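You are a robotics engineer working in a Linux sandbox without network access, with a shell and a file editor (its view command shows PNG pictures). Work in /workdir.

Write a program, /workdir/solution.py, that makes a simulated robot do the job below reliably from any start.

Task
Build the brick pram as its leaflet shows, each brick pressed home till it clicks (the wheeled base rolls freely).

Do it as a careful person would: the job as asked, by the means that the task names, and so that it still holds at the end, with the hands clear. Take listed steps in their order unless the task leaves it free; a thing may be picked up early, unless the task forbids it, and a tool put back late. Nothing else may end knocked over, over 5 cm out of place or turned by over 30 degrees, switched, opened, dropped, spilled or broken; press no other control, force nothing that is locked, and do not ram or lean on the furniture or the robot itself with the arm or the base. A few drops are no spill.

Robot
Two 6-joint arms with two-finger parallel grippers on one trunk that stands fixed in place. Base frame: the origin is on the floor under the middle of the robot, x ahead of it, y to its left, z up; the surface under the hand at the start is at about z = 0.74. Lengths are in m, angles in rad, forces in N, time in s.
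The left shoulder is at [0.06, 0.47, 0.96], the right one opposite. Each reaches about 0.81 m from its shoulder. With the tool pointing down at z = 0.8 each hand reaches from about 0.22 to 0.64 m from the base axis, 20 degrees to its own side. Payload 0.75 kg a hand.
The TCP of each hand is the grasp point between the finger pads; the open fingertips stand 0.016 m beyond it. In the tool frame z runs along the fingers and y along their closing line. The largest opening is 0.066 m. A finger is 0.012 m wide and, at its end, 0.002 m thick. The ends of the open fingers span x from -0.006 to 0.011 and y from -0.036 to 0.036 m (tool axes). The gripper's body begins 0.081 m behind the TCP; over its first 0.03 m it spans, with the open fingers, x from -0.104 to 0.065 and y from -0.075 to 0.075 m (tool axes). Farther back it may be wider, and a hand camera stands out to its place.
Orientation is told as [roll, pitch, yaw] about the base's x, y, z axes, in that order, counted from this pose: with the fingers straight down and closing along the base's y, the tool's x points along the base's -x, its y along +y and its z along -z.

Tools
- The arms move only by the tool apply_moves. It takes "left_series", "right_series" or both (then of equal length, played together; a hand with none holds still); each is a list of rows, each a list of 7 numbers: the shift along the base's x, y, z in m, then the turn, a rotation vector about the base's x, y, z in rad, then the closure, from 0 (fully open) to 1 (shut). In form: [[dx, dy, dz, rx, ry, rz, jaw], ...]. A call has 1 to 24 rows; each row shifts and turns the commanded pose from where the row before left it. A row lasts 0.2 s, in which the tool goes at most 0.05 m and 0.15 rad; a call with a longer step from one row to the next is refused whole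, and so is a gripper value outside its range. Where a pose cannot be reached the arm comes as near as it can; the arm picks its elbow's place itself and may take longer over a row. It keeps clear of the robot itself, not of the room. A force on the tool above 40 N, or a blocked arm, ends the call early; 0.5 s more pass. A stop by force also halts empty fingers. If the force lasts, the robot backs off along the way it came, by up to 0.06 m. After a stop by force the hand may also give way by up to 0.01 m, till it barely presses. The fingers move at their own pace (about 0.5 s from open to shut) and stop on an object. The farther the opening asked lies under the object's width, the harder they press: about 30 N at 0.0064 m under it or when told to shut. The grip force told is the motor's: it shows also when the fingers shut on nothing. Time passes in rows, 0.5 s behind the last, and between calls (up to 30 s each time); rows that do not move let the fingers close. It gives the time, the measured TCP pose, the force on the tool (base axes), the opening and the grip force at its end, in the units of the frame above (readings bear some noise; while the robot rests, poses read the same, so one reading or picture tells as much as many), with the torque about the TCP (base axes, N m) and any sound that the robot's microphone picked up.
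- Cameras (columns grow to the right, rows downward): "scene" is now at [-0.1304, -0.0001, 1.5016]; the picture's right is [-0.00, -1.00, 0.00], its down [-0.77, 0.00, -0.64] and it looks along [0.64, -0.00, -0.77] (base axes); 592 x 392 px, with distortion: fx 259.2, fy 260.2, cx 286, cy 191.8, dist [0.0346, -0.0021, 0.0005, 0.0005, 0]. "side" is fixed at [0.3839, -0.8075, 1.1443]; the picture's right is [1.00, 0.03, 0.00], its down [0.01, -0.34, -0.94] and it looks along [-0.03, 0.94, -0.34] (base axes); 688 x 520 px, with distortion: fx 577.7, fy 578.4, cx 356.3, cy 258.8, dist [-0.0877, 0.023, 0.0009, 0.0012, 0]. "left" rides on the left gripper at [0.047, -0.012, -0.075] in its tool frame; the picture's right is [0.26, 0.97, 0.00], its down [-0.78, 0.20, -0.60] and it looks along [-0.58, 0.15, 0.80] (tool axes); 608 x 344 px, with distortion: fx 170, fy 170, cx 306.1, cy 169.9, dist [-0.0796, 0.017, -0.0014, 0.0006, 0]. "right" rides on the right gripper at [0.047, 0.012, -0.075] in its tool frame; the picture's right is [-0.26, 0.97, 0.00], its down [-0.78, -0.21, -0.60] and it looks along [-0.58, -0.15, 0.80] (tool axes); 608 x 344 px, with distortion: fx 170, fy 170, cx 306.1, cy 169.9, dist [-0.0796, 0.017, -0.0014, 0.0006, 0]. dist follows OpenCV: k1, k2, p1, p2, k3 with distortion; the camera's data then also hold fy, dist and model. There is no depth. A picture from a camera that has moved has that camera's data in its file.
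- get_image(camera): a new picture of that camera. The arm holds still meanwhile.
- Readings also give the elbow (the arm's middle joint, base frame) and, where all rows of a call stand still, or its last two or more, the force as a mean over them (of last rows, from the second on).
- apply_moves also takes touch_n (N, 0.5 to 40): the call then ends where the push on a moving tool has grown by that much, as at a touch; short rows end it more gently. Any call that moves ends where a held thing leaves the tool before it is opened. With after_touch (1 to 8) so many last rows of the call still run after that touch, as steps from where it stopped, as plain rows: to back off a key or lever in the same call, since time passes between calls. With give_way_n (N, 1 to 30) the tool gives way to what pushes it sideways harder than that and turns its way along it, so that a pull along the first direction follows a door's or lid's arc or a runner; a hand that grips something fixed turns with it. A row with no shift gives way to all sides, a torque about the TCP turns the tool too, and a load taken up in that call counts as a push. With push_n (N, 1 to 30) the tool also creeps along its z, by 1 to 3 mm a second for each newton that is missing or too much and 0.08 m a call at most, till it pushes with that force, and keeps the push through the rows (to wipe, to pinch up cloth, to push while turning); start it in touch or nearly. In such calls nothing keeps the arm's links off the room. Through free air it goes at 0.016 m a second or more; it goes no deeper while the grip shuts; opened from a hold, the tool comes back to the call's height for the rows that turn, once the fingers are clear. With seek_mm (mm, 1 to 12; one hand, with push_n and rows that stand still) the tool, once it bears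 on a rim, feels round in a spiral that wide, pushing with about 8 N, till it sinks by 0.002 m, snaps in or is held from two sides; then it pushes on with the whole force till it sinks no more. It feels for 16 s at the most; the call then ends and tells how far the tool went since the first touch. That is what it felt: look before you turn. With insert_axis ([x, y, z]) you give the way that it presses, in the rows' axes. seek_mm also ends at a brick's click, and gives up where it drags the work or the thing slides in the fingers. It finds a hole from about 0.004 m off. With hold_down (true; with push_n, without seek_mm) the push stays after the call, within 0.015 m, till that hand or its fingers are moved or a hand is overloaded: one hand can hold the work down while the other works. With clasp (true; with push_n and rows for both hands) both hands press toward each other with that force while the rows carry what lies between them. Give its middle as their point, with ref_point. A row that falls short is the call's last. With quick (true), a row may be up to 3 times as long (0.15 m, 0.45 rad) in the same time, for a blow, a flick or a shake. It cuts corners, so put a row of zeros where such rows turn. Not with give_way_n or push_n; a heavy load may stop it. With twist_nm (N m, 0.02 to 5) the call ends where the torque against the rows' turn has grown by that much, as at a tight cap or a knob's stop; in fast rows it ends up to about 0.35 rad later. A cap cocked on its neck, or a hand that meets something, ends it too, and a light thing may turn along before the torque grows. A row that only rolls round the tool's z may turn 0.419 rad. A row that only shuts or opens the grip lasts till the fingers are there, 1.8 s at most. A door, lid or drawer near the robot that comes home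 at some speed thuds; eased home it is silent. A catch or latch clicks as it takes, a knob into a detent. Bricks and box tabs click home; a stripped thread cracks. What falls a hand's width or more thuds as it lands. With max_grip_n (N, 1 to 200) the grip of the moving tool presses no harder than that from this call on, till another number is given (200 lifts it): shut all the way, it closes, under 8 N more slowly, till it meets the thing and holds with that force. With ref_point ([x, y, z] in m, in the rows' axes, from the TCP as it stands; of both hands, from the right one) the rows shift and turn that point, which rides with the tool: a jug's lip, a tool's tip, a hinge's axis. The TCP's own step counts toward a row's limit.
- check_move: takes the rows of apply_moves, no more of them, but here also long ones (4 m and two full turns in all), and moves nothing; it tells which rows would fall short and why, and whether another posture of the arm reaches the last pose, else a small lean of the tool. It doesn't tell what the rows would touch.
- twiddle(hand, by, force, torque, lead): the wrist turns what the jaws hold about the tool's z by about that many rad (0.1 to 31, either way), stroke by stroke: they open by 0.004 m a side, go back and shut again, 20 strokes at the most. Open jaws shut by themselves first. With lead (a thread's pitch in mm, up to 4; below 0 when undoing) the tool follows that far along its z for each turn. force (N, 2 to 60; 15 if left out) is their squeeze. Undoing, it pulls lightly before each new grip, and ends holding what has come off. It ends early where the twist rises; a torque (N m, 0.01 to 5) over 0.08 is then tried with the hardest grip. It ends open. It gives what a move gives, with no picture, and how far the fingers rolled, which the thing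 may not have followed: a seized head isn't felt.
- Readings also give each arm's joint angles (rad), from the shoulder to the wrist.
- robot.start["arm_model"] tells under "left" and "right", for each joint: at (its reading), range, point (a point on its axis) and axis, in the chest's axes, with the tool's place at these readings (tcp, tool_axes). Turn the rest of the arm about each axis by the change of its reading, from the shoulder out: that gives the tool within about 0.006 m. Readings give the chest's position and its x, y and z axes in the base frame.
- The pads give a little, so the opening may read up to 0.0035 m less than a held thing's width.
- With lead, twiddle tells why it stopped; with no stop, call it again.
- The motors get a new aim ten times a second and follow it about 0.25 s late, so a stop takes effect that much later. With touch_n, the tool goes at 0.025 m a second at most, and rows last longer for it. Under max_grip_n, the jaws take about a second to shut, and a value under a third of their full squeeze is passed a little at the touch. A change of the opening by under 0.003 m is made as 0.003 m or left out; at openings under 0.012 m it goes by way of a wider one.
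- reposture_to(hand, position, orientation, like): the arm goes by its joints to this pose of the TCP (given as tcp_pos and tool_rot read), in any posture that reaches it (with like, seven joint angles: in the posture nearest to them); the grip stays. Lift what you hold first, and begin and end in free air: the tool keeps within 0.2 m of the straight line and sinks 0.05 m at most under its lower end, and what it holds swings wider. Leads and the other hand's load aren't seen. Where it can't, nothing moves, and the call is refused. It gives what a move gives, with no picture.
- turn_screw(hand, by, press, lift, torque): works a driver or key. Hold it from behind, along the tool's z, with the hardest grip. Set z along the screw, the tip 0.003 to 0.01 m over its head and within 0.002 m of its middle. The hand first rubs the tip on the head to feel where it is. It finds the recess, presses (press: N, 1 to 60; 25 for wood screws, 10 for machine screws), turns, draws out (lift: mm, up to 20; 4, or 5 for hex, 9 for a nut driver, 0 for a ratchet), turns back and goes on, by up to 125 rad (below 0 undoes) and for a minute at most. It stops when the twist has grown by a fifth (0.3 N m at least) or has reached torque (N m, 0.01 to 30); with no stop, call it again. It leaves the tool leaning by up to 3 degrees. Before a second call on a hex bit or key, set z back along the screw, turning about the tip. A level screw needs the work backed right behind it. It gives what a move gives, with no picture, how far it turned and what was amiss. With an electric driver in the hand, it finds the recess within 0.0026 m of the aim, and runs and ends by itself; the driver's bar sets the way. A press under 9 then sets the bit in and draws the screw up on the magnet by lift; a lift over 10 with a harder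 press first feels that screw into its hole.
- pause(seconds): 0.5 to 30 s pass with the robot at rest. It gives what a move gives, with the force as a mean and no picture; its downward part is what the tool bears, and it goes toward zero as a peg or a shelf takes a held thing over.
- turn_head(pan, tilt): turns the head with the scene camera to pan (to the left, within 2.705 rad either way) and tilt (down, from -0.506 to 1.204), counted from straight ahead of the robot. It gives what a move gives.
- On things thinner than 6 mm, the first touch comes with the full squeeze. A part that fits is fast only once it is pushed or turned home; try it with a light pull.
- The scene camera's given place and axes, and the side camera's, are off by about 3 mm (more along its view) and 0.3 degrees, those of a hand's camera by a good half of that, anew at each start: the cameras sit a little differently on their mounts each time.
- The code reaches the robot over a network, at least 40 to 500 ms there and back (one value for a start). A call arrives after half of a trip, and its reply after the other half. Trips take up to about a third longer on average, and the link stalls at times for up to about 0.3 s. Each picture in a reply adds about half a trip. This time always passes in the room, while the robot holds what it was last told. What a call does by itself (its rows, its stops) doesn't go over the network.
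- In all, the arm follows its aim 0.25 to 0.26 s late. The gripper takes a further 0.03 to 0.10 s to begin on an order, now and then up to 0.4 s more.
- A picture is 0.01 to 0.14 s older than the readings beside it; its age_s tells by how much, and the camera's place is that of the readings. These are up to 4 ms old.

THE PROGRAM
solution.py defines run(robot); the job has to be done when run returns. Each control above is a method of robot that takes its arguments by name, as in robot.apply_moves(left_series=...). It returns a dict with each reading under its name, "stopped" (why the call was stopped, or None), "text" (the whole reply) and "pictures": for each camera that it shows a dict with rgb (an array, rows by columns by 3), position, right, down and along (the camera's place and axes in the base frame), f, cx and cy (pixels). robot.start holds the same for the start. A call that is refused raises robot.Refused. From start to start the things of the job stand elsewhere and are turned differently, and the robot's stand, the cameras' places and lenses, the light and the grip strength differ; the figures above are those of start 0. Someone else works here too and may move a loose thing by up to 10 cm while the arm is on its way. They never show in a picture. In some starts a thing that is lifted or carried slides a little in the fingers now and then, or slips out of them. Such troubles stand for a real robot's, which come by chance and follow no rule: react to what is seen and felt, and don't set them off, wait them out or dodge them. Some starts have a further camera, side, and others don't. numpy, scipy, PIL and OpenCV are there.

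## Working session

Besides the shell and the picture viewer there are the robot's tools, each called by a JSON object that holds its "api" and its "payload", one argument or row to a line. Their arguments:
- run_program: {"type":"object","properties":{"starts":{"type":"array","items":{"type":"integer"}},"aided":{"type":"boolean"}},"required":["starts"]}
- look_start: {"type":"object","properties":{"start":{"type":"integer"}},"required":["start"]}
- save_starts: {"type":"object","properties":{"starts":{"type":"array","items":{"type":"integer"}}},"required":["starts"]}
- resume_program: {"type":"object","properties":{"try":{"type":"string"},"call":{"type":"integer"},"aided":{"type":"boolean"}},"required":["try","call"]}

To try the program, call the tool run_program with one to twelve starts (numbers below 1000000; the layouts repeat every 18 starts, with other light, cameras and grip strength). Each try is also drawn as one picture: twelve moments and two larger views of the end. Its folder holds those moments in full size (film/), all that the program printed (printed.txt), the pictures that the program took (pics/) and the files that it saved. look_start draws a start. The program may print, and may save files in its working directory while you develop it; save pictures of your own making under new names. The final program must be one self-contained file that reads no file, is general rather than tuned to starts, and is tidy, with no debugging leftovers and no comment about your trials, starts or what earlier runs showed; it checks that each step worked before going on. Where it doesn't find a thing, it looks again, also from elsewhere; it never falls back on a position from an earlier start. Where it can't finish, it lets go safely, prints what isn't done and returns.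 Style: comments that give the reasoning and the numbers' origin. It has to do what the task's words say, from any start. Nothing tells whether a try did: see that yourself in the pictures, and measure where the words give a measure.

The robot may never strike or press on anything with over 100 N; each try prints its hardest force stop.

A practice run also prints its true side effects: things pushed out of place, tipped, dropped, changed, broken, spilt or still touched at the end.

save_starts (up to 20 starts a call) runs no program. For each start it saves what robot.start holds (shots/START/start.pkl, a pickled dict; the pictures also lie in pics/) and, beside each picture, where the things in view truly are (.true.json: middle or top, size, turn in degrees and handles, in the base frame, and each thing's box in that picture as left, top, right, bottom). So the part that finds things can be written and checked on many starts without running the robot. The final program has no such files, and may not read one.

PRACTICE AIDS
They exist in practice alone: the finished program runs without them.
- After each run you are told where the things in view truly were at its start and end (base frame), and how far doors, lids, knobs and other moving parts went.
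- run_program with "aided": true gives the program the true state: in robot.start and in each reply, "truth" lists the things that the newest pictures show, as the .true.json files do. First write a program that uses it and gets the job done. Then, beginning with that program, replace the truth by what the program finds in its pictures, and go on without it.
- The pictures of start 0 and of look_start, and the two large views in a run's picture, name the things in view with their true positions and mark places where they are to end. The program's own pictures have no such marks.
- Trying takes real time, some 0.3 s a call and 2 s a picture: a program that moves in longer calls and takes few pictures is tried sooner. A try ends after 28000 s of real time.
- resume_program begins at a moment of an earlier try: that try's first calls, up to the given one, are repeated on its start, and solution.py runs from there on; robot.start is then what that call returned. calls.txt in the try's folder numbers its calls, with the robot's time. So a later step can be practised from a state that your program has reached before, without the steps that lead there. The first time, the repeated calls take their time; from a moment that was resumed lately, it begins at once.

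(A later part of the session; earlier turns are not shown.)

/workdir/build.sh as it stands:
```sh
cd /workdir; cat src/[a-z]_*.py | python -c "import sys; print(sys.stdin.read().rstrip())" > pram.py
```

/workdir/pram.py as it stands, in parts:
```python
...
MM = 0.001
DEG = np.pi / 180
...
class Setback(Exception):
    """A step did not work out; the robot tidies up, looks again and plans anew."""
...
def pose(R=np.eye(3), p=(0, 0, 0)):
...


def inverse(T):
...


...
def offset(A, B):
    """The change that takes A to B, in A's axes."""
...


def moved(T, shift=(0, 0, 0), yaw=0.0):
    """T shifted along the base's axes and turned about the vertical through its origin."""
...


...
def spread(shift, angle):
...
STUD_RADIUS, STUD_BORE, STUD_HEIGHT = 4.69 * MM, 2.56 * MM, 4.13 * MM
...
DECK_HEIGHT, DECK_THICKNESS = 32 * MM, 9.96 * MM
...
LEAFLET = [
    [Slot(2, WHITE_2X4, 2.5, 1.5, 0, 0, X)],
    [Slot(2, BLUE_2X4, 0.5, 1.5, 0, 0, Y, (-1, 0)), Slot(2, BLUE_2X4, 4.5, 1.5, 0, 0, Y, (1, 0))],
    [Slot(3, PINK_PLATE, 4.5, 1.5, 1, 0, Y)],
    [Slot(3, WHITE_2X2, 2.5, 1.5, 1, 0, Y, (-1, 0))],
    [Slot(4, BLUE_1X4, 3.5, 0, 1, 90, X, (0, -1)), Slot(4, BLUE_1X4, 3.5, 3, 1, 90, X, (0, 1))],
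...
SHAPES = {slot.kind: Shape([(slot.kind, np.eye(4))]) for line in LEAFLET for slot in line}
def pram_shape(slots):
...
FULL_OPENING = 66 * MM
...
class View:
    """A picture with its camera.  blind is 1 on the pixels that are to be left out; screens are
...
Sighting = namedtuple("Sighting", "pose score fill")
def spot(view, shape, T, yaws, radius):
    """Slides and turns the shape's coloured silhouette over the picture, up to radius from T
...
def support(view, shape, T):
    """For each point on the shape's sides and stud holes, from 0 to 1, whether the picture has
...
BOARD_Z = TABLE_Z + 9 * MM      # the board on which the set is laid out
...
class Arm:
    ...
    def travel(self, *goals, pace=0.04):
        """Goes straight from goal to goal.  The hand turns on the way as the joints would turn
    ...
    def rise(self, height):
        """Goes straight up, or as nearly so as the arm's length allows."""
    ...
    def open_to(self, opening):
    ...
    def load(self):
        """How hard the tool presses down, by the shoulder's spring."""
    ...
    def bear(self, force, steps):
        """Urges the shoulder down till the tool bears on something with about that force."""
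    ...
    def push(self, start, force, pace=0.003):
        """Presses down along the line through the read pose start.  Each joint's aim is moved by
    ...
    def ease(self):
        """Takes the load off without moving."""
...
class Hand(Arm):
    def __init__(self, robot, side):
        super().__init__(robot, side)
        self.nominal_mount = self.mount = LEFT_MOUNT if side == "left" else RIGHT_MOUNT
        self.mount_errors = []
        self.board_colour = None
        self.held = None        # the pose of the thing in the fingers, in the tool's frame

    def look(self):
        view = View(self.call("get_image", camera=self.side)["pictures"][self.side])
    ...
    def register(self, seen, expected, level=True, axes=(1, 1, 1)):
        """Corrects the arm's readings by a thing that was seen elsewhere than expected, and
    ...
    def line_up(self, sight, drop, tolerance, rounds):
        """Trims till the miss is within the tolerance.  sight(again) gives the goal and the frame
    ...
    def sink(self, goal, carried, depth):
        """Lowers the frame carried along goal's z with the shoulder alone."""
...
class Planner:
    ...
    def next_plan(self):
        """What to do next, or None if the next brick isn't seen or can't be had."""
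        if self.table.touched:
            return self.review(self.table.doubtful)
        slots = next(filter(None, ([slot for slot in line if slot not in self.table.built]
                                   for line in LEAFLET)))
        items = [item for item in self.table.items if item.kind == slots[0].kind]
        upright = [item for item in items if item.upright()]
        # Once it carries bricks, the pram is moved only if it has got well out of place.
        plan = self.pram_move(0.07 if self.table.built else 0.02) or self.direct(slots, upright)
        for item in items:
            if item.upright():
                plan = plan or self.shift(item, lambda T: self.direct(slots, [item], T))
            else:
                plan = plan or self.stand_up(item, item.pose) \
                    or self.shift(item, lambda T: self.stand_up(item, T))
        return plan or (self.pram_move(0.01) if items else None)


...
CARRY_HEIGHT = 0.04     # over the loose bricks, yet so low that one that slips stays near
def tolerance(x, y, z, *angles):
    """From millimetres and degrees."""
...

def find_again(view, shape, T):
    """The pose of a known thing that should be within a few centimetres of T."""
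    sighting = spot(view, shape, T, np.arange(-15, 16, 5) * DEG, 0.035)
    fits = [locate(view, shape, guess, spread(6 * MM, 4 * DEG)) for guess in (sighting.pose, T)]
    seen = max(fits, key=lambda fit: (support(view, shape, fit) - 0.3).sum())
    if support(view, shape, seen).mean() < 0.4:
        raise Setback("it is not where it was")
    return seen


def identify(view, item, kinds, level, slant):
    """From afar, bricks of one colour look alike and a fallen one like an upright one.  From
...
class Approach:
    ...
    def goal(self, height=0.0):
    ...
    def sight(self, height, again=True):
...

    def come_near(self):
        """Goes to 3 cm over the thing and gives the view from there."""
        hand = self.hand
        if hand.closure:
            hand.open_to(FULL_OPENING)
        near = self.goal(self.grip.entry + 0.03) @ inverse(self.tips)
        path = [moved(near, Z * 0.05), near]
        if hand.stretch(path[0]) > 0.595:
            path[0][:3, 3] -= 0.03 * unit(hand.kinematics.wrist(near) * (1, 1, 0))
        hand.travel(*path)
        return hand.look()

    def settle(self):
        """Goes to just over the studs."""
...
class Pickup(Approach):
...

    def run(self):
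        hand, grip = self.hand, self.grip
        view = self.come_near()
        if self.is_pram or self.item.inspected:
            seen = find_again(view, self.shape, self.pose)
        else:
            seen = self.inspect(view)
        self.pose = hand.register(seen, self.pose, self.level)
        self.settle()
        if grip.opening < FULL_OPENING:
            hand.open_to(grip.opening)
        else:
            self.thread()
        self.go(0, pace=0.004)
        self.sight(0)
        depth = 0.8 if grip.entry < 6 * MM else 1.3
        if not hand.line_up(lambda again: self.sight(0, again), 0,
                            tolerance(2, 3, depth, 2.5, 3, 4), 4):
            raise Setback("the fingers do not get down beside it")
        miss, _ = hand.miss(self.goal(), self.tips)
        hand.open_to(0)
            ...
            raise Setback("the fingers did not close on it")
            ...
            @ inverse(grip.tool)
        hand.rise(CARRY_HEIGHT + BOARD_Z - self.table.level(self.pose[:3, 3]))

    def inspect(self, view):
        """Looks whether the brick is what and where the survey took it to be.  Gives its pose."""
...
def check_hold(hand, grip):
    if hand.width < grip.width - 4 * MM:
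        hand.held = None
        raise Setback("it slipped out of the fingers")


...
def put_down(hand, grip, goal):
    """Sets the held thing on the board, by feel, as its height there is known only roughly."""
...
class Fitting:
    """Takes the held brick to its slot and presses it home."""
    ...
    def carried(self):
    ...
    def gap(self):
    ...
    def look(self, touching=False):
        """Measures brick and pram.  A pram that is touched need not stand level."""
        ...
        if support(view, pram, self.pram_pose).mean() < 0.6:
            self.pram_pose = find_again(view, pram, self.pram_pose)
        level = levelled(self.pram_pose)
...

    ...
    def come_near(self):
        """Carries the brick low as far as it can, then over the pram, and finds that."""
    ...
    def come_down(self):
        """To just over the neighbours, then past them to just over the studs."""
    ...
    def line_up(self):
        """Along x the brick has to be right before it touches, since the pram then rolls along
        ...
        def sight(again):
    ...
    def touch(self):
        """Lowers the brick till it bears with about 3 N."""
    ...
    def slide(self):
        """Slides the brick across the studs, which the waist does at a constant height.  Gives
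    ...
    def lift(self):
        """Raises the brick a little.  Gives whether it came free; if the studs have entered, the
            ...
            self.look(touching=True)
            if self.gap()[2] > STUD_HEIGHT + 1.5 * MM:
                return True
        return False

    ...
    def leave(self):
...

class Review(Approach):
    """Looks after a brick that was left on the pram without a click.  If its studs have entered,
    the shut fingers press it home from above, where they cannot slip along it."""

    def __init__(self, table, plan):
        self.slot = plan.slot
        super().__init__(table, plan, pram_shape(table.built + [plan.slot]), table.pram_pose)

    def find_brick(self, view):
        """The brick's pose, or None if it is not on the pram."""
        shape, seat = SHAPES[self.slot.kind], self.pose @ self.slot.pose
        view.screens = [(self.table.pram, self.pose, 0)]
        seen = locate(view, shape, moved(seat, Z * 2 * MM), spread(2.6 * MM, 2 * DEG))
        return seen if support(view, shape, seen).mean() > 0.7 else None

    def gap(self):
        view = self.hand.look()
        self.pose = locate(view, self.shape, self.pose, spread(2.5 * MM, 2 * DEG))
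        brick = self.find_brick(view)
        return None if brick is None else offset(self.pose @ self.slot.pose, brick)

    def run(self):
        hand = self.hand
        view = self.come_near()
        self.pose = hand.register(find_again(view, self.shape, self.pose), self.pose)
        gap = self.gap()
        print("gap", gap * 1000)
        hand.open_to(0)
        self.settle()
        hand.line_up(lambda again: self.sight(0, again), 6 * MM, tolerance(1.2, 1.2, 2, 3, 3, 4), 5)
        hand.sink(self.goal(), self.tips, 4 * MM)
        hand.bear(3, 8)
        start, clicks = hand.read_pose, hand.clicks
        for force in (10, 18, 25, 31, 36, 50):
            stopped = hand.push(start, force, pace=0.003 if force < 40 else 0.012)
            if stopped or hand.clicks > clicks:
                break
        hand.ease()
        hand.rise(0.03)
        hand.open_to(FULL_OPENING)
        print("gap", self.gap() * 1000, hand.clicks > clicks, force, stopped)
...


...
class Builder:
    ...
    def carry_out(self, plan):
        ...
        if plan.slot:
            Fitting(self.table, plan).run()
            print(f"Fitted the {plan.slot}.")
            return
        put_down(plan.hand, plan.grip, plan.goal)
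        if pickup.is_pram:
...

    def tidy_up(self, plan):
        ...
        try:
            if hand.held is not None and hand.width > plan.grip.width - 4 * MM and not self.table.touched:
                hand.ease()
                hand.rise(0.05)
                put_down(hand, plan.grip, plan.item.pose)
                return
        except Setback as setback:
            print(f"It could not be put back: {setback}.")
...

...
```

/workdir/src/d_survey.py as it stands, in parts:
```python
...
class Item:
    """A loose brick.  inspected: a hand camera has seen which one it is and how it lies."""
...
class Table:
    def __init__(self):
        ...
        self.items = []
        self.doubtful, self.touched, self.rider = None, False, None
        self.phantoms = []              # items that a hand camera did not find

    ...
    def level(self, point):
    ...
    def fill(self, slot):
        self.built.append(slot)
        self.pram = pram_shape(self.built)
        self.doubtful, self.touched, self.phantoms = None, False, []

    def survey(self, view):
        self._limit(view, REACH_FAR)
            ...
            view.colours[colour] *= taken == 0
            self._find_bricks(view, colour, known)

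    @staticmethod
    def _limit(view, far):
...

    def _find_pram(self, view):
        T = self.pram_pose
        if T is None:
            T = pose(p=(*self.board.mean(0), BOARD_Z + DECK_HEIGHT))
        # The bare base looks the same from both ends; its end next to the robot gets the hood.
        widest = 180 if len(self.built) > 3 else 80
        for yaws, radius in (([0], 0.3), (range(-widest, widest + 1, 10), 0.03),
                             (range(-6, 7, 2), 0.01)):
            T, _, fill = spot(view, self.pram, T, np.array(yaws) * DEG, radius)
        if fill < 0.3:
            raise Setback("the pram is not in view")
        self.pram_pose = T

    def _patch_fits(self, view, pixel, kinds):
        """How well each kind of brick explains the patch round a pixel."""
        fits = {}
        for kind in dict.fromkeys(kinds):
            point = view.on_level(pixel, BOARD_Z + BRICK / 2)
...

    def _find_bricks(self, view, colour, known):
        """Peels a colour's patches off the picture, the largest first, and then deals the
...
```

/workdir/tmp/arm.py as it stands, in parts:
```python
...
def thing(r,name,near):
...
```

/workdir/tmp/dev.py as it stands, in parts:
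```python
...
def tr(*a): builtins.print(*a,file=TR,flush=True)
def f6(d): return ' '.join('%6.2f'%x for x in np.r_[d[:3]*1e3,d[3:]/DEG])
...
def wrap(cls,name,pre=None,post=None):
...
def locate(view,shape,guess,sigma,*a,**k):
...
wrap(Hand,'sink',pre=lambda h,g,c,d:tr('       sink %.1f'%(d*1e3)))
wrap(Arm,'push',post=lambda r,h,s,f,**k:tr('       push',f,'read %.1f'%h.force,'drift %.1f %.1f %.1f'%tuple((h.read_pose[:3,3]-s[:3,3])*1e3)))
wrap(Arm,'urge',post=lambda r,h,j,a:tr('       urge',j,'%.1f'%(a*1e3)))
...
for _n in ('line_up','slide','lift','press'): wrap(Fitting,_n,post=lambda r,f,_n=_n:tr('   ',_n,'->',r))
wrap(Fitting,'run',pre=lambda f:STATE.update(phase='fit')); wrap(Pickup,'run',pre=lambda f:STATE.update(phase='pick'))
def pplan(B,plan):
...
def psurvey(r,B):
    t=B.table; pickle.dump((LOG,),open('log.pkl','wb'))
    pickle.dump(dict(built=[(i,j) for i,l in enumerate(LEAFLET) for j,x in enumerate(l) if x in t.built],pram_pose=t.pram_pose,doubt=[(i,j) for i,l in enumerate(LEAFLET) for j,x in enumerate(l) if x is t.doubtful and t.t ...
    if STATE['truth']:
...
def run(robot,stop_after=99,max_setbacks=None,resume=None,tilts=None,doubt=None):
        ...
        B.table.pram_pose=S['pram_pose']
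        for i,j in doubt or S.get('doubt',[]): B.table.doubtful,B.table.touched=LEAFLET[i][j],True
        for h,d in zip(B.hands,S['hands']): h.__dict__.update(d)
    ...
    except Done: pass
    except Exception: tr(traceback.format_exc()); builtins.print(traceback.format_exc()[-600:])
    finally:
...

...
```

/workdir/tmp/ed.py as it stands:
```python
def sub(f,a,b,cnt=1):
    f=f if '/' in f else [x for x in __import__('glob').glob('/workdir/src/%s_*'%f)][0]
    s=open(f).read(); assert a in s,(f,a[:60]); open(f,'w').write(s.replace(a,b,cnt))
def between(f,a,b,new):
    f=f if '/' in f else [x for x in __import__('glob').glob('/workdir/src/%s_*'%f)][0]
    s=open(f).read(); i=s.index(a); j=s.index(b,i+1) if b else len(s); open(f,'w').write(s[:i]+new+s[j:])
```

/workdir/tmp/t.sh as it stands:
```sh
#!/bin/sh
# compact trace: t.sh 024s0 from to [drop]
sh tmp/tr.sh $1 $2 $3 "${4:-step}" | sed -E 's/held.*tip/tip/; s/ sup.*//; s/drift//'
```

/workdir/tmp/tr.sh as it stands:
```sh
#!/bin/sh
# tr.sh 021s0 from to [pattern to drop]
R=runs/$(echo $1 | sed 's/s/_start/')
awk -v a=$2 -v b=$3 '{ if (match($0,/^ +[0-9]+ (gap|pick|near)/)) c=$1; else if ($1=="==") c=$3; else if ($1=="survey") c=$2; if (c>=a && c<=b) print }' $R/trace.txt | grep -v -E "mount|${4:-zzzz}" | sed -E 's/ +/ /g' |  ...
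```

```bash
cd /workdir && python3 - <<'E'
import sys; sys.path.insert(0,'tmp')
from ed import *
sub('d','''        self.doubtful, self.touched, self.rider = None, False, None
''','''        self.doubtful = None            # a slot whose brick may have been left on the pram
        self.rider = None               # an item that lies loose on the pram
''')
sub('d','self.doubtful, self.touched, self.phantoms = None, False, []','self.doubtful, self.phantoms = None, []')
between('d','    def _find_pram(self','    def _patch_fits','''    def _find_pram(self, view):
        if self.pram_pose is None:
            self.pram_pose = pose(p=(*self.board.mean(0), BOARD_Z + DECK_HEIGHT))
        # The bare base looks the same from both ends; its end next to the robot gets the hood.
        widest, sightings = 180 if len(self.built) > 3 else 80, []
        for shape in self.pram_shapes():
            sighting = Sighting(self.pram_pose, 0, 0)
            for yaws, radius in (([0], 0.3), (range(-widest, widest + 1, 10), 0.03),
                                 (range(-6, 7, 2), 0.01)):
                sighting = spot(view, shape, sighting.pose, np.array(yaws) * DEG, radius)
            sightings.append(sighting)
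        best = max(sightings, key=lambda sighting: sighting.score)
        if best.fill < (0 if self.doubtful else 0.3):
            raise Setback("the pram is not in view")
        self.pram_pose = best.pose

''')
sub('d','''    def survey(self, view):''','''    def pram_shapes(self):
        """What the pram may look like."""
        return [self.pram] + ([pram_shape(self.built + [self.doubtful])] if self.doubtful else [])

    def survey(self, view):''')
sub('h','''def find_again(view, shape, T):
    """The pose of a known thing that should be within a few centimetres of T."""
    sighting = spot(view, shape, T, np.arange(-15, 16, 5) * DEG, 0.035)
    fits = [locate(view, shape, guess, spread(6 * MM, 4 * DEG)) for guess in (sighting.pose, T)]
    seen = max(fits, key=lambda fit: (support(view, shape, fit) - 0.3).sum())
    if support(view, shape, seen).mean() < 0.4:
        raise Setback("it is not where it was")
    return seen
''','''def find_again(view, shapes, T):
    """The pose of a known thing, with one of these shapes, within a few centimetres of T."""
    fits = []
    for shape in shapes:
        for guess in (spot(view, shape, T, np.arange(-15, 16, 5) * DEG, 0.035).pose, T):
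            seen = locate(view, shape, guess, spread(6 * MM, 4 * DEG))
            fits.append((support(view, shape, seen), seen))
    found, seen = max(fits, key=lambda fit: (fit[0] - 0.3).sum())
    if found.mean() < 0.4:
        raise Setback("it is not where it was")
    return seen
''')
sub('h','find_again(view, self.shape, self.pose)','find_again(view, [self.shape], self.pose)')
sub('h','find_again(view, pram, self.pram_pose)','find_again(view, [pram], self.pram_pose)',9)
between('h','''    def run(self):
        self.come_near()
        self.table.doubtful''','    def come_near(self):\n        """Carries','''    def run(self):
        self.table.doubtful = self.slot
        self.come_near()
        self.come_down()
        for _ in range(12):
            if not self.line_up():
                continue
            self.touch()
            if self.slide() and self.press():
                return self.leave()
            if not self.lift():
                self.touch()
                self.press()
                return self.leave()
        raise Setback("the brick does not go onto its studs")

''')
sub('h','''        hand = self.hand
        hand.sink(self.seat(), self.carried(), max(0,''','''        hand = self.hand
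        hand.docked = True
        hand.sink(self.seat(), self.carried(), max(0,''')
sub('h','''            if self.gap()[2] > STUD_HEIGHT + 1.5 * MM:
                return True''','''            if self.gap()[2] > STUD_HEIGHT + 1.5 * MM:
                hand.docked = False
                return True''')
sub('h','''    hand.held = None
    hand.rise(0.03)''','''    hand.held, hand.docked = None, False
    hand.rise(0.03)''')
sub('f','''        self.held = None        # the pose of the thing in the fingers, in the tool's frame
''','''        self.held = None        # the pose of the thing in the fingers, in the tool's frame
        self.docked = False     # that thing is on the pram's studs and may cling to them
''')
between('h','class Review(Approach):',None,'''class Review(Approach):
    """Looks after a brick that may have been left on the pram without a click.  If it is in its
    slot, the shut fingers press it home from above, where they cannot slip along it."""

    def __init__(self, table, plan):
        self.slot = plan.slot
        super().__init__(table, plan, table.pram_shapes()[1], table.pram_pose)

    def find_brick(self):
        """The brick's pose in its slot's frame, or None if it is not near there."""
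        view, shape = self.hand.look(), SHAPES[self.slot.kind]
        self.pose = self.hand.register(find_again(view, self.table.pram_shapes(), self.pose),
                                       self.pose)
        view.pose = self.hand.tool @ self.hand.mount
        view.screens = [(self.table.pram, self.pose, 0)]
        seat = self.pose @ self.slot.pose
        fit = identify(view, Item(self.slot.kind, moved(seat, Z * 2 * MM)), [self.slot.kind],
                       seat[2, 3] + STUD_HEIGHT, 4 * DEG)
        return fit and inverse(seat) @ fit[1]

    def in_slot(self, brick):
        return brick[2, 2] > np.cos(8 * DEG) and np.linalg.norm(brick[:2, 3]) < 1.5 * MM

    def run(self):
        table = self.table
        self.come_near()
        brick = self.find_brick()
        if brick is not None and self.in_slot(brick):
            clicked = self.press()
            brick = self.find_brick()
            # A click between two calls goes unheard; that brick is flush and stays silent now.
            if brick is not None and brick[2, 3] < STUD_HEIGHT / (2 if clicked else 3):
                return table.fill(self.slot)
        table.doubtful = None
        if brick is not None:
            table.rider = Item(self.slot.kind, self.pose @ self.slot.pose @ brick, inspected=True)

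    def press(self):
        """Gives whether the brick clicked.  The last push is quick enough to get past the
        robot's stop at 40 N, and ends at 50 N."""
        hand = self.hand
        hand.open_to(0)
        self.settle()
        hand.line_up(lambda again: self.sight(0, again), 6 * MM, tolerance(1, 1.2, 2, 3, 3, 4), 5)
        hand.sink(self.goal(), self.tips, 4 * MM)
        hand.bear(3, 8)
        start, clicks = hand.read_pose, hand.clicks
        for force in (10, 17, 24, 30, 50)[:1 + self.slot.studs // 2]:
            if hand.push(start, force, 0.003 if force < 40 else 0.012) or hand.clicks > clicks:
                break
        hand.ease()
        hand.rise(0.03)
        hand.open_to(FULL_OPENING)
        return hand.clicks > clicks


''')
sub('h','''        """Goes to 3 cm over the thing and gives the view from there."""''','''        """Goes to 3 cm over the thing."""''')
sub('h','''        hand.travel(*path)
        return hand.look()
''','''        hand.travel(*path)
''')
sub('h','''        view = self.come_near()
        if self.is_pram''','''        self.come_near()
        view = hand.look()
        if self.is_pram''')
sub('g','if self.table.touched:','if self.table.doubtful:')
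sub('i','if self.table.touched:','if self.table.doubtful:')
sub('i',' and not self.table.touched:',' and not hand.docked:')
sub('i','''                put_down(hand, plan.grip, plan.item.pose)
''','''                put_down(hand, plan.grip, plan.item.pose)
                self.table.doubtful = None
''')
sub('i','''            Fitting(self.table, plan).run()
            print(f"Fitted the {plan.slot}.")
            return
''','''            return Fitting(self.table, plan).run()
''')
sub('d','''        self.built.append(slot)
''','''        print(f"Fitted the {slot}.")
        self.built.append(slot)
''')
sub('d','''            self._find_bricks(view, colour, known)
''','''            self._find_bricks(view, colour, known)
        self.items += [self.rider] if self.rider else []
''')
sub('h','''        hand.rise(CARRY_HEIGHT + BOARD_Z - self.table.level(self.pose[:3, 3]))
''','''        hand.rise(CARRY_HEIGHT + BOARD_Z - self.table.level(self.pose[:3, 3]))
        self.table.rider = None if self.item is self.table.rider else self.table.rider
''')
sub('tmp/dev.py',"x is t.doubtful and t.touched","x is t.doubtful")
sub('tmp/dev.py',"B.table.doubtful,B.table.touched=LEAFLET[i][j],True","B.table.doubtful=LEAFLET[i][j]")
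sub('tmp/dev.py',"wrap(Fitting,'run',","wrap(Review,'find_brick',post=lambda r,f:tr('   %d find_brick'%CNT['calls'],None if r is None else f6(offset(np.eye(4),r))))\nwrap(Fitting,'run',")
E
sh build.sh; python3 - <<'E'
import sys; sys.path.insert(0,'tmp')
from ov import *
for s,d in ((0,0),(1,0),(4,1)):
    run='runs/024_start%d'%s
    import json
    f=sorted(glob.glob(run+'/pics/*scene.png'))[-1]
    print(f)
f='runs/025_start0/pics/'; f=sorted(glob.glob(f+'*scene.png'))[-1]; d=json.load(open(f[:-4]+'.json')); d['rgb']=cv2.imread(f)[...,::-1].copy()
t=Table(); t.fill(LEAFLET[0][0]); t.fill(LEAFLET[1][1]); t.doubtful=LEAFLET[1][0]; t.survey(View(d)); print(t.pram_pose[:3,3],len(t.items))
E
```

```text
runs/024_start0/pics/206_scene.png
runs/024_start1/pics/305_scene.png
runs/024_start4/pics/504_scene.png
Fitted the white 2x4 of step 2.
Fitted the blue 2x4 of step 2.
[ 0.34179399 -0.00342163  0.781     ] 11
```

{"api": "resume_program", "payload": {
  "try": "024_start0",
  "call": 251
}}

```text
start 0: the program ran to its end; ended at 397 s after 17 calls; force stops 0; side effects: pram is still touched; picture: runs/026_start0/film.png
truly, at the start (base frame, m): dark grey wheeled base middle [0.416, 0.023, 0.767], turned 2.0 degrees; blue two-by-four brick middle [0.403, -0.299, 0.761], turned 98.0 degrees; white two-by-four brick middle [0.327, 0.243, 0.761], turned 92.0 degrees; blue two-by-four brick middle [0.391, 0.215, 0.761], turned 94.0 degrees; white two-by-two brick middle [0.389, 0.363, 0.761], turned 95.0 degrees; pink two-by-two building plate middle [0.394, 0.296, 0.754], turned 87.0 degrees; blue one-by-four brick middle [0.423, -0.217, 0.761], turned 138.0 degrees; blue one-by-four brick middle [0.279, -0.152, 0.761], turned 92.0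 degrees; red two-by-four brick middle [0.406, -0.145, 0.761], turned 93.0 degrees; red two-by-four brick middle [0.326, 0.342, 0.761], turned 93.0 degrees; red two-by-four sloped brick middle [0.338, -0.15, 0.761], turned 3.0 degrees; yellow round brick middle [0.269, 0.369, 0.761], turned -90.0 degrees; yellow round brick middle [0.276, -0.222, 0.761], turned 115.0 degrees; yellow one-by-four brick middle [0.27, 0.192, 0.761], turned 92.0 degrees; black one-by-four building plate middle [0.269, 0.293, 0.754], turned -90.0 degrees; toy wheel middle [0.381, 0.063, 0.763], turned to 0.0 degrees (shut 0.0, open 360.0)
truly, at the end (base frame, m): dark grey wheeled base middle [0.344, -0.007, 0.767], turned -4.0 degrees; blue two-by-four brick middle [0.312, -0.005, 0.793], turned 86.0 degrees; white two-by-four brick middle [0.344, -0.007, 0.793], turned 85.0 degrees; blue two-by-four brick middle [0.376, -0.01, 0.793], turned 86.0 degrees; white two-by-two brick middle [0.389, 0.363, 0.761], turned 95.0 degrees; pink two-by-two building plate middle [0.394, 0.296, 0.754], turned 87.0 degrees; blue one-by-four brick middle [0.423, -0.218, 0.761], turned 138.0 degrees; blue one-by-four brick middle [0.279, -0.153, 0.761], turned 92.0 degrees; red two-by-four brick middle [0.406, -0.145, 0.761], turned 93.0 degrees; red two-by-four brick middle [0.326, 0.341, 0.761], turned 93.0 degrees; red two-by-four sloped brick middle [0.338, -0.15, 0.761], turned 3.0 degrees; yellow round brick middle [0.269, 0.369, 0.761], turned -90.0 degrees; yellow round brick middle [0.276, -0.222, 0.761], turned 115.0 degrees; yellow one-by-four brick middle [0.27, 0.192, 0.761], turned 92.0 degrees; black one-by-four building plate middle [0.269, 0.293, 0.754], turned -90.0 degrees; toy wheel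 middle [0.314, 0.035, 0.763], turned to 57.3 degrees (shut 0.0, open 360.0)
truly, parts that move: toy wheel turns from 0 (shut) to 360 (open) degrees: 0 at the start, 0 to 57.3 on the way, 57.3 at the end
e 30, in g
    r=f(*a,**k)
  File "/workdir/pram.py", line 1904, in carry_out
    return Review(self.table, plan).run()
           ~~~~~~~~~~~~~~~~~~~~~~~~~~~~^^
  File "/workdir/pram.py", line 1854, in run
    clicked = self.press()
  File "/workdir/pram.py", line 1874, in press
    if hand.push(start, force, 0.003 if force < 40 else 0.012) or hand.clicks > clicks:
       ~~~~~~~~~^^^^^^^^^^^^^^^^^^^^^^^^^^^^^^^^^^^^^^^^^^^^^^
  File "/workdir/tmp/dev.py", line 31, in g
    if post: post(r,*a,**k)
             ~~~~^^^^^^^^^^
TypeError: <lambda>() takes 4 positional arguments but 5 were given

built 2 {'move': 13, 'pic': 4, 'calls': 193} 34s
```

```bash
cd /workdir && sed -E 's/ +/ /g' runs/026_start0/trace.txt | cut -c1-200 | grep -v mount
```

```text
>> Fitted the white 2x4 of step 2.
>> Fitted the blue 2x4 of step 2.
 survey 182 11 / 12 [339.51 -4.15]
== call 182 real 6s: left wheeled base -> [-32. 0. 0.] tilt 20 camside [ 0.9 -0.1] stretch 498
 184 near entry 0.0 level True lean [ 1.8 -1.12 -0.06] bias [-1.91 1.84 -1.07]
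 185 find_brick 0.26 -0.09 0.85 -0.21 0.03 0.03
 188 pick -1.08 0.19 6.62 0.03 -0.00 -0.05 lean 2.0 -1.5 sup 0.96
 step . . 5.4/ 4.9 -10.7/ -3.3 -18.4/-15.7 6.3/ 2.5
 190 pick -0.22 -0.77 4.58 -0.43 -0.31 -0.23 lean 1.9 -1.6 sup 0.96
 sink 4.0
 urge 1 4.0
Traceback (most recent call last):
 File "/workdir/tmp/dev.py", line 102, in run
 try: B.run()
 ~~~~~^^
 File "/workdir/pram.py", line 1940, in run
 self.carry_out(plan)
 ~~~~~~~~~~~~~~^^^^^^
 File "/workdir/tmp/dev.py", line 30, in g
 r=f(*a,**k)
 File "/workdir/pram.py", line 1904, in carry_out
 return Review(self.table, plan).run()
 ~~~~~~~~~~~~~~~~~~~~~~~~~~~~^^
 File "/workdir/pram.py", line 1854, in run
 clicked = self.press()
 File "/workdir/pram.py", line 1874, in press
 if hand.push(start, force, 0.003 if force < 40 else 0.012) or hand.clicks > clicks:
 ~~~~~~~~~^^^^^^^^^^^^^^^^^^^^^^^^^^^^^^^^^^^^^^^^^^^^^^
 File "/workdir/tmp/dev.py", line 31, in g
 if post: post(r,*a,**k)
 ~~~~^^^^^^^^^^
TypeError: <lambda>() takes 4 positional arguments but 5 were given
```

```bash
cd /workdir && sed -i 's/lambda r,h,s,f,\*\*k:tr/lambda r,h,s,f,*a,**k:tr/; s/builtins.print(traceback.format_exc()\[-600:\])/builtins.print(traceback.format_exc()[-250:])/' tmp/dev.py
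```

```text
(no output)
```

{"api": "resume_program", "payload": {
  "try": "024_start0",
  "call": 251
}}

```text
start 0: the program ran to its end; ended at 410 s after 26 calls; force stops 0; side effects: none; picture: runs/027_start0/film.png
truly, at the start (base frame, m): dark grey wheeled base middle [0.416, 0.023, 0.767], turned 2.0 degrees; blue two-by-four brick middle [0.403, -0.299, 0.761], turned 98.0 degrees; white two-by-four brick middle [0.327, 0.243, 0.761], turned 92.0 degrees; blue two-by-four brick middle [0.391, 0.215, 0.761], turned 94.0 degrees; white two-by-two brick middle [0.389, 0.363, 0.761], turned 95.0 degrees; pink two-by-two building plate middle [0.394, 0.296, 0.754], turned 87.0 degrees; blue one-by-four brick middle [0.423, -0.217, 0.761], turned 138.0 degrees; blue one-by-four brick middle [0.279, -0.152, 0.761], turned 92.0 degrees; red two-by-four brick middle [0.406, -0.145, 0.761], turned 93.0 degrees; red two-by-four brick middle [0.326, 0.342, 0.761], turned 93.0 degrees; red two-by-four sloped brick middle [0.338, -0.15, 0.761], turned 3.0 degrees; yellow round brick middle [0.269, 0.369, 0.761], turned -90.0 degrees; yellow round brick middle [0.276, -0.222, 0.761], turned 115.0 degrees; yellow one-by-four brick middle [0.27, 0.192, 0.761], turned 92.0 degrees; black one-by-four building plate middle [0.269, 0.293, 0.754], turned -90.0 degrees; toy wheel middle [0.381, 0.063, 0.763], turned to 0.0 degrees (shut 0.0, open 360.0)
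truly, at the end (base frame, m): dark grey wheeled base middle [0.344, -0.007, 0.767], turned -4.0 degrees; blue two-by-four brick middle [0.312, -0.005, 0.793], turned 86.0 degrees; white two-by-four brick middle [0.344, -0.007, 0.793], turned 85.0 degrees; blue two-by-four brick middle [0.376, -0.01, 0.793], turned 86.0 degrees; white two-by-two brick middle [0.389, 0.363, 0.761], turned 95.0 degrees; pink two-by-two building plate middle [0.394, 0.296, 0.754], turned 87.0 degrees; blue one-by-four brick middle [0.423, -0.218, 0.761], turned 138.0 degrees; blue one-by-four brick middle [0.279, -0.153, 0.761], turned 92.0 degrees; red two-by-four brick middle [0.406, -0.145, 0.761], turned 93.0 degrees; red two-by-four brick middle [0.326, 0.342, 0.761], turned 93.0 degrees; red two-by-four sloped brick middle [0.338, -0.15, 0.761], turned 3.0 degrees; yellow round brick middle [0.269, 0.369, 0.761], turned -90.0 degrees; yellow round brick middle [0.276, -0.222, 0.761], turned 115.0 degrees; yellow one-by-four brick middle [0.27, 0.192, 0.761], turned 92.0 degrees; black one-by-four building plate middle [0.269, 0.293, 0.754], turned -90.0 degrees; toy wheel middle [0.308, -0.045, 0.763], turned to 56.1 degrees (shut 0.0, open 360.0)
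truly, parts that move: toy wheel turns from 0 (shut) to 360 (open) degrees: 0 at the start, 0 to 61.9 on the way, 56.1 at the end
built 3 {'move': 20, 'pic': 6, 'calls': 202} 57s
```

```bash
cd /workdir && sed -E 's/ +/ /g' runs/027_start0/trace.txt | cut -c1-200 | grep -v mount | tail -n +6
```

```text
 185 find_brick 0.48 0.23 0.97 0.56 -0.50 -0.11
 188 pick -1.66 -0.33 6.69 -0.21 0.04 -0.42 lean 2.0 -1.5 sup 0.95
 step . 7.0/ 7.6 -8.2/ -3.6 -10.2/ -9.7 . 10.6/ 10.1
 190 pick 0.63 0.10 5.42 -0.03 -0.48 -0.13 lean 1.9 -1.7 sup 0.96
 step . . -2.2/ -2.7 2.8/ -1.8 -4.0/ -5.6 -1.8/ 0.4
 192 pick 1.36 -1.68 5.09 -0.39 -0.59 -0.18 lean 1.8 -1.6 sup 0.95
 sink 4.0
 urge 1 4.0
 urge 1 4.0
 urge 1 4.0
 push 10 read 15.7 drift -0.3 0.1 -0.5
 !! 198 apply_moves ['heard: click']
 push 17 read 19.6 drift -1.8 0.2 -0.5
 202 find_brick 0.61 0.02 0.49 -0.01 -1.26 0.01
>> Fitted the blue 2x4 of step 2.
```

```bash
cd /workdir && grep -h "survey" runs/024_start[01]/trace.txt | cut -c1-150; sh tmp/t.sh 024s1 160 173; sh tmp/t.sh 024s1 228 252; echo; sh tmp/t.sh 024s4 165 282 "step|urge|pick|push" | awk '/gap/{printf "%s %s %s %s %s %s %s L%s\n",$1,$3,$4,$5,$6,$7,$8,$10; next} {print}'
```

```text
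  survey 6 14/14 worst 8mm 6deg pram -8 2 0deg
  survey 41 14/14 worst 8mm 5deg pram -6 1 0deg
  survey 104 13/13 worst 8mm 4deg pram -4 3 0deg
  survey 165 12/12 worst 9mm 3deg pram -3 2 -1deg
  survey 176 12/12 worst 8mm 3deg pram -3 2 -1deg
  survey 6 14/14 worst 8mm 8deg pram -7 -3 -1deg; white 2x2->white 2x2 d5 y17
  survey 40 14/14 worst 7mm 8deg pram -7 -5 -1deg; white 2x2->white 2x2 d5 y32
  survey 105 13/13 worst 8mm 5deg pram -7 -3 -0deg; white 2x2->white 2x2 d5 y17
  survey 173 12/12 worst 7mm 14deg pram -4 -4 -2deg
  survey 206 12/12 worst 8mm 5deg pram -5 -3 2deg; white 2x2->white 2x2 d5 y17; white 2x4->black 1x4 plate d56 y5
  survey 267 12/12 worst 8mm 9deg pram -4 -3 2deg; white 2x2->white 2x2 d5 y17; white 2x4->black 1x4 plate d58 y2
 161 gap 0.11 -0.04 1.20 0.63 -0.97 0.26 load 23.8 tip 0.2 0.2
 push 28 read 28.2  -1.9 0.4 -4.0
 163 gap -0.12 -0.02 0.07 0.14 -0.69 0.11 load 28.4 tip 0.3 0.2
 !! 164 apply_moves ['heard: click']
 push 32 read 32.2  -2.1 0.5 -4.5
 165 gap -0.14 -0.01 -0.14 -0.14 -0.60 0.17 load 33.4 tip 0.3 0.2
 press -> True
 survey 173 12/12 worst 7mm 14deg pram -4 -4 -2deg
== call 173 real 405s: left wheeled base -> None tilt 20 camside [0.9 0. ] stretch 509
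 231 gap -1.28 1.07 39.03 0.07 -2.02 1.61 load -0.7 tip -0.0 0.0
 233 gap -5.60 0.66 28.83 -0.27 -0.11 -0.06 load -0.6 tip 0.0 -0.0
 235 gap -5.67 1.13 28.74 -0.17 -0.01 -0.07 load -21.1 tip 0.0 0.0
 237 gap -5.42 1.90 28.11 0.18 0.07 -0.05 load -20.7 tip 0.0 -0.0
 239 gap -5.81 0.23 28.11 -0.13 0.33 -0.08 load -20.5 tip -0.0 -0.0
 241 gap -4.11 1.31 29.54 0.11 0.01 0.01 load -20.0 tip 0.0 -0.0
 243 gap -4.68 -0.28 4.16 -0.09 0.24 -0.25 load -1.9 tip 0.0 0.0
 245 gap -3.60 1.19 8.34 0.00 0.13 -0.32 load -21.9 tip -0.0 -0.0
 247 gap -4.31 0.12 6.12 0.28 0.09 -0.22 load -19.8 tip -0.0 0.0
 249 gap -3.69 0.07 6.45 -0.10 -0.05 -0.34 load 0.3 tip 0.0 0.0
 251 gap -4.31 0.40 7.85 -0.17 0.27 -0.27 load -21.6 tip 0.0 -0.0

166 -0.54 0.34 7.72 0.18 0.01 0.11 L-0.3
168 0.03 3.11 3.31 0.82 0.15 0.24 L-1.5
170 -0.77 -0.22 6.36 -0.24 0.08 0.57 L-22.0
172 -0.41 3.16 7.22 0.73 0.10 0.31 L-19.9
174 0.10 0.49 8.09 -0.12 -0.12 0.20 L-19.6
176 -0.04 0.35 7.78 0.30 -0.32 0.37 L-0.4
178 0.17 -0.05 5.25 0.16 -0.49 0.34 L-1.8
 line_up -> False
180 0.31 -0.29 8.62 0.56 -0.47 -0.07 L-2.8
182 -0.07 0.87 7.18 0.80 -0.68 0.31 L-3.4
184 -0.17 1.26 6.72 0.76 -0.63 0.26 L-3.4
186 0.07 0.82 6.41 0.77 -0.78 0.27 L-3.7
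188 0.04 -1.19 8.31 0.36 -1.06 0.45 L-4.1
190 -0.15 -1.11 7.76 -0.38 0.32 0.38 L-3.7
 line_up -> False
192 0.27 0.87 7.40 0.14 -0.35 -0.28 L-4.3
194 0.03 1.12 6.05 -0.17 -0.40 0.50 L-3.9
196 0.23 -0.10 6.57 -0.46 -0.31 0.01 L-4.1
198 0.04 2.10 4.91 0.43 -0.20 0.38 L-1.4
200 0.03 -1.20 8.52 -0.35 -0.26 0.42 L-21.4
202 0.07 -0.96 8.55 -0.35 -0.52 0.35 L-20.6
 line_up -> False
204 -1.01 3.01 5.17 0.67 -0.52 0.26 L-1.0
206 0.07 0.31 6.48 0.61 -0.38 0.24 L-3.3
208 0.03 0.17 6.41 0.61 -0.36 0.22 L-3.5
210 -0.02 0.04 6.40 0.50 -0.27 0.24 L-3.7
212 -0.01 0.52 6.38 0.59 -0.30 0.20 L-3.8
214 -0.01 0.70 6.18 0.60 -0.33 0.18 L-3.9
 line_up -> False
216 -0.05 1.69 6.36 0.98 -0.87 0.10 L-22.1
218 -0.16 -0.53 7.98 0.30 -0.99 0.57 L-20.8
220 -0.28 0.22 7.71 -0.10 -0.19 0.66 L-20.2
222 -0.00 2.13 5.48 0.18 -0.67 0.17 L-1.6
224 0.17 2.19 5.41 0.18 -0.83 0.23 L-2.0
226 0.23 2.15 5.25 0.23 -0.93 0.21 L-2.1
 line_up -> False
228 0.24 1.92 5.33 0.16 -0.88 0.17 L-2.2
230 0.26 1.56 5.75 0.13 -0.98 0.19 L-2.6
232 0.21 -0.08 5.88 -0.27 -0.86 0.26 L-2.9
234 -0.82 0.04 6.72 -0.06 -0.38 0.22 L-0.8
236 0.16 0.95 6.55 0.20 -0.78 0.15 L-1.8
 line_up -> True
 sink 4.4
243 -1.21 0.95 2.62 0.36 -0.62 0.28 L3.6
 slide -> False
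247 -0.34 0.37 6.08 0.25 -0.77 0.34 L-19.1
 lift -> True
249 0.17 0.52 6.50 0.27 -0.96 0.06 L-18.7
 line_up -> True
 sink 4.4
254 -0.58 1.96 2.87 0.61 -0.99 0.37 L2.6
256 -0.42 1.89 3.05 0.72 -0.93 0.06 L1.7
258 -0.11 -0.04 1.59 1.04 -1.15 -0.14 L0.6
 slide -> True
260 -0.06 -0.00 1.38 1.12 -1.29 -0.15 L7.8
262 -0.08 0.02 1.37 1.18 -1.19 -0.15 L11.2
264 -0.13 0.09 1.13 1.33 -1.08 -0.23 L15.0
266 -0.03 0.06 0.02 1.29 -0.87 -0.23 L19.1
268 0.11 0.03 -0.75 1.17 -0.93 -0.07 L23.9
270 0.25 0.10 -0.77 1.32 -1.31 -0.05 L28.3
272 0.41 0.16 -0.56 1.32 -1.49 -0.12 L32.4
 !! 273 apply_moves ['heard: click']
274 0.32 0.22 -1.17 0.69 -1.18 -0.17 L36.2
 press -> True
 survey 282 12/12 worst 6mm 13deg pram -2 2 -0deg
== call 282 real 501s: right blue 2x4 -> [32. 0. 0.] tilt 20 camside [ 0.9 -0. ] stretch 544
```

```bash
cd /workdir && wc -l src/*.py && cat build.sh && cat solution.py
```

```text
   87 src/a_head.py
  273 src/b_shapes.py
  276 src/c_vision.py
  165 src/d_survey.py
  239 src/e_arm.py
  112 src/f_hand.py
  270 src/g_plan.py
  459 src/h_skills.py
   76 src/i_main.py
 1957 total
cd /workdir; cat src/[a-z]_*.py | python -c "import sys; print(sys.stdin.read().rstrip())" > pram.py
import sys,os; sys.path.insert(0,'/workdir/tmp')
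import dev
def run(robot):
    s=int(os.getcwd().split('start')[-1])
    f,d={0:(176,0),1:(267,0),4:(461,1)}[s]
    dev.run(robot,stop_after=3,max_setbacks=1,resume='/workdir/runs/024_start%d/state_%d.pkl'%(s,f),doubt=[(1,d)])
```

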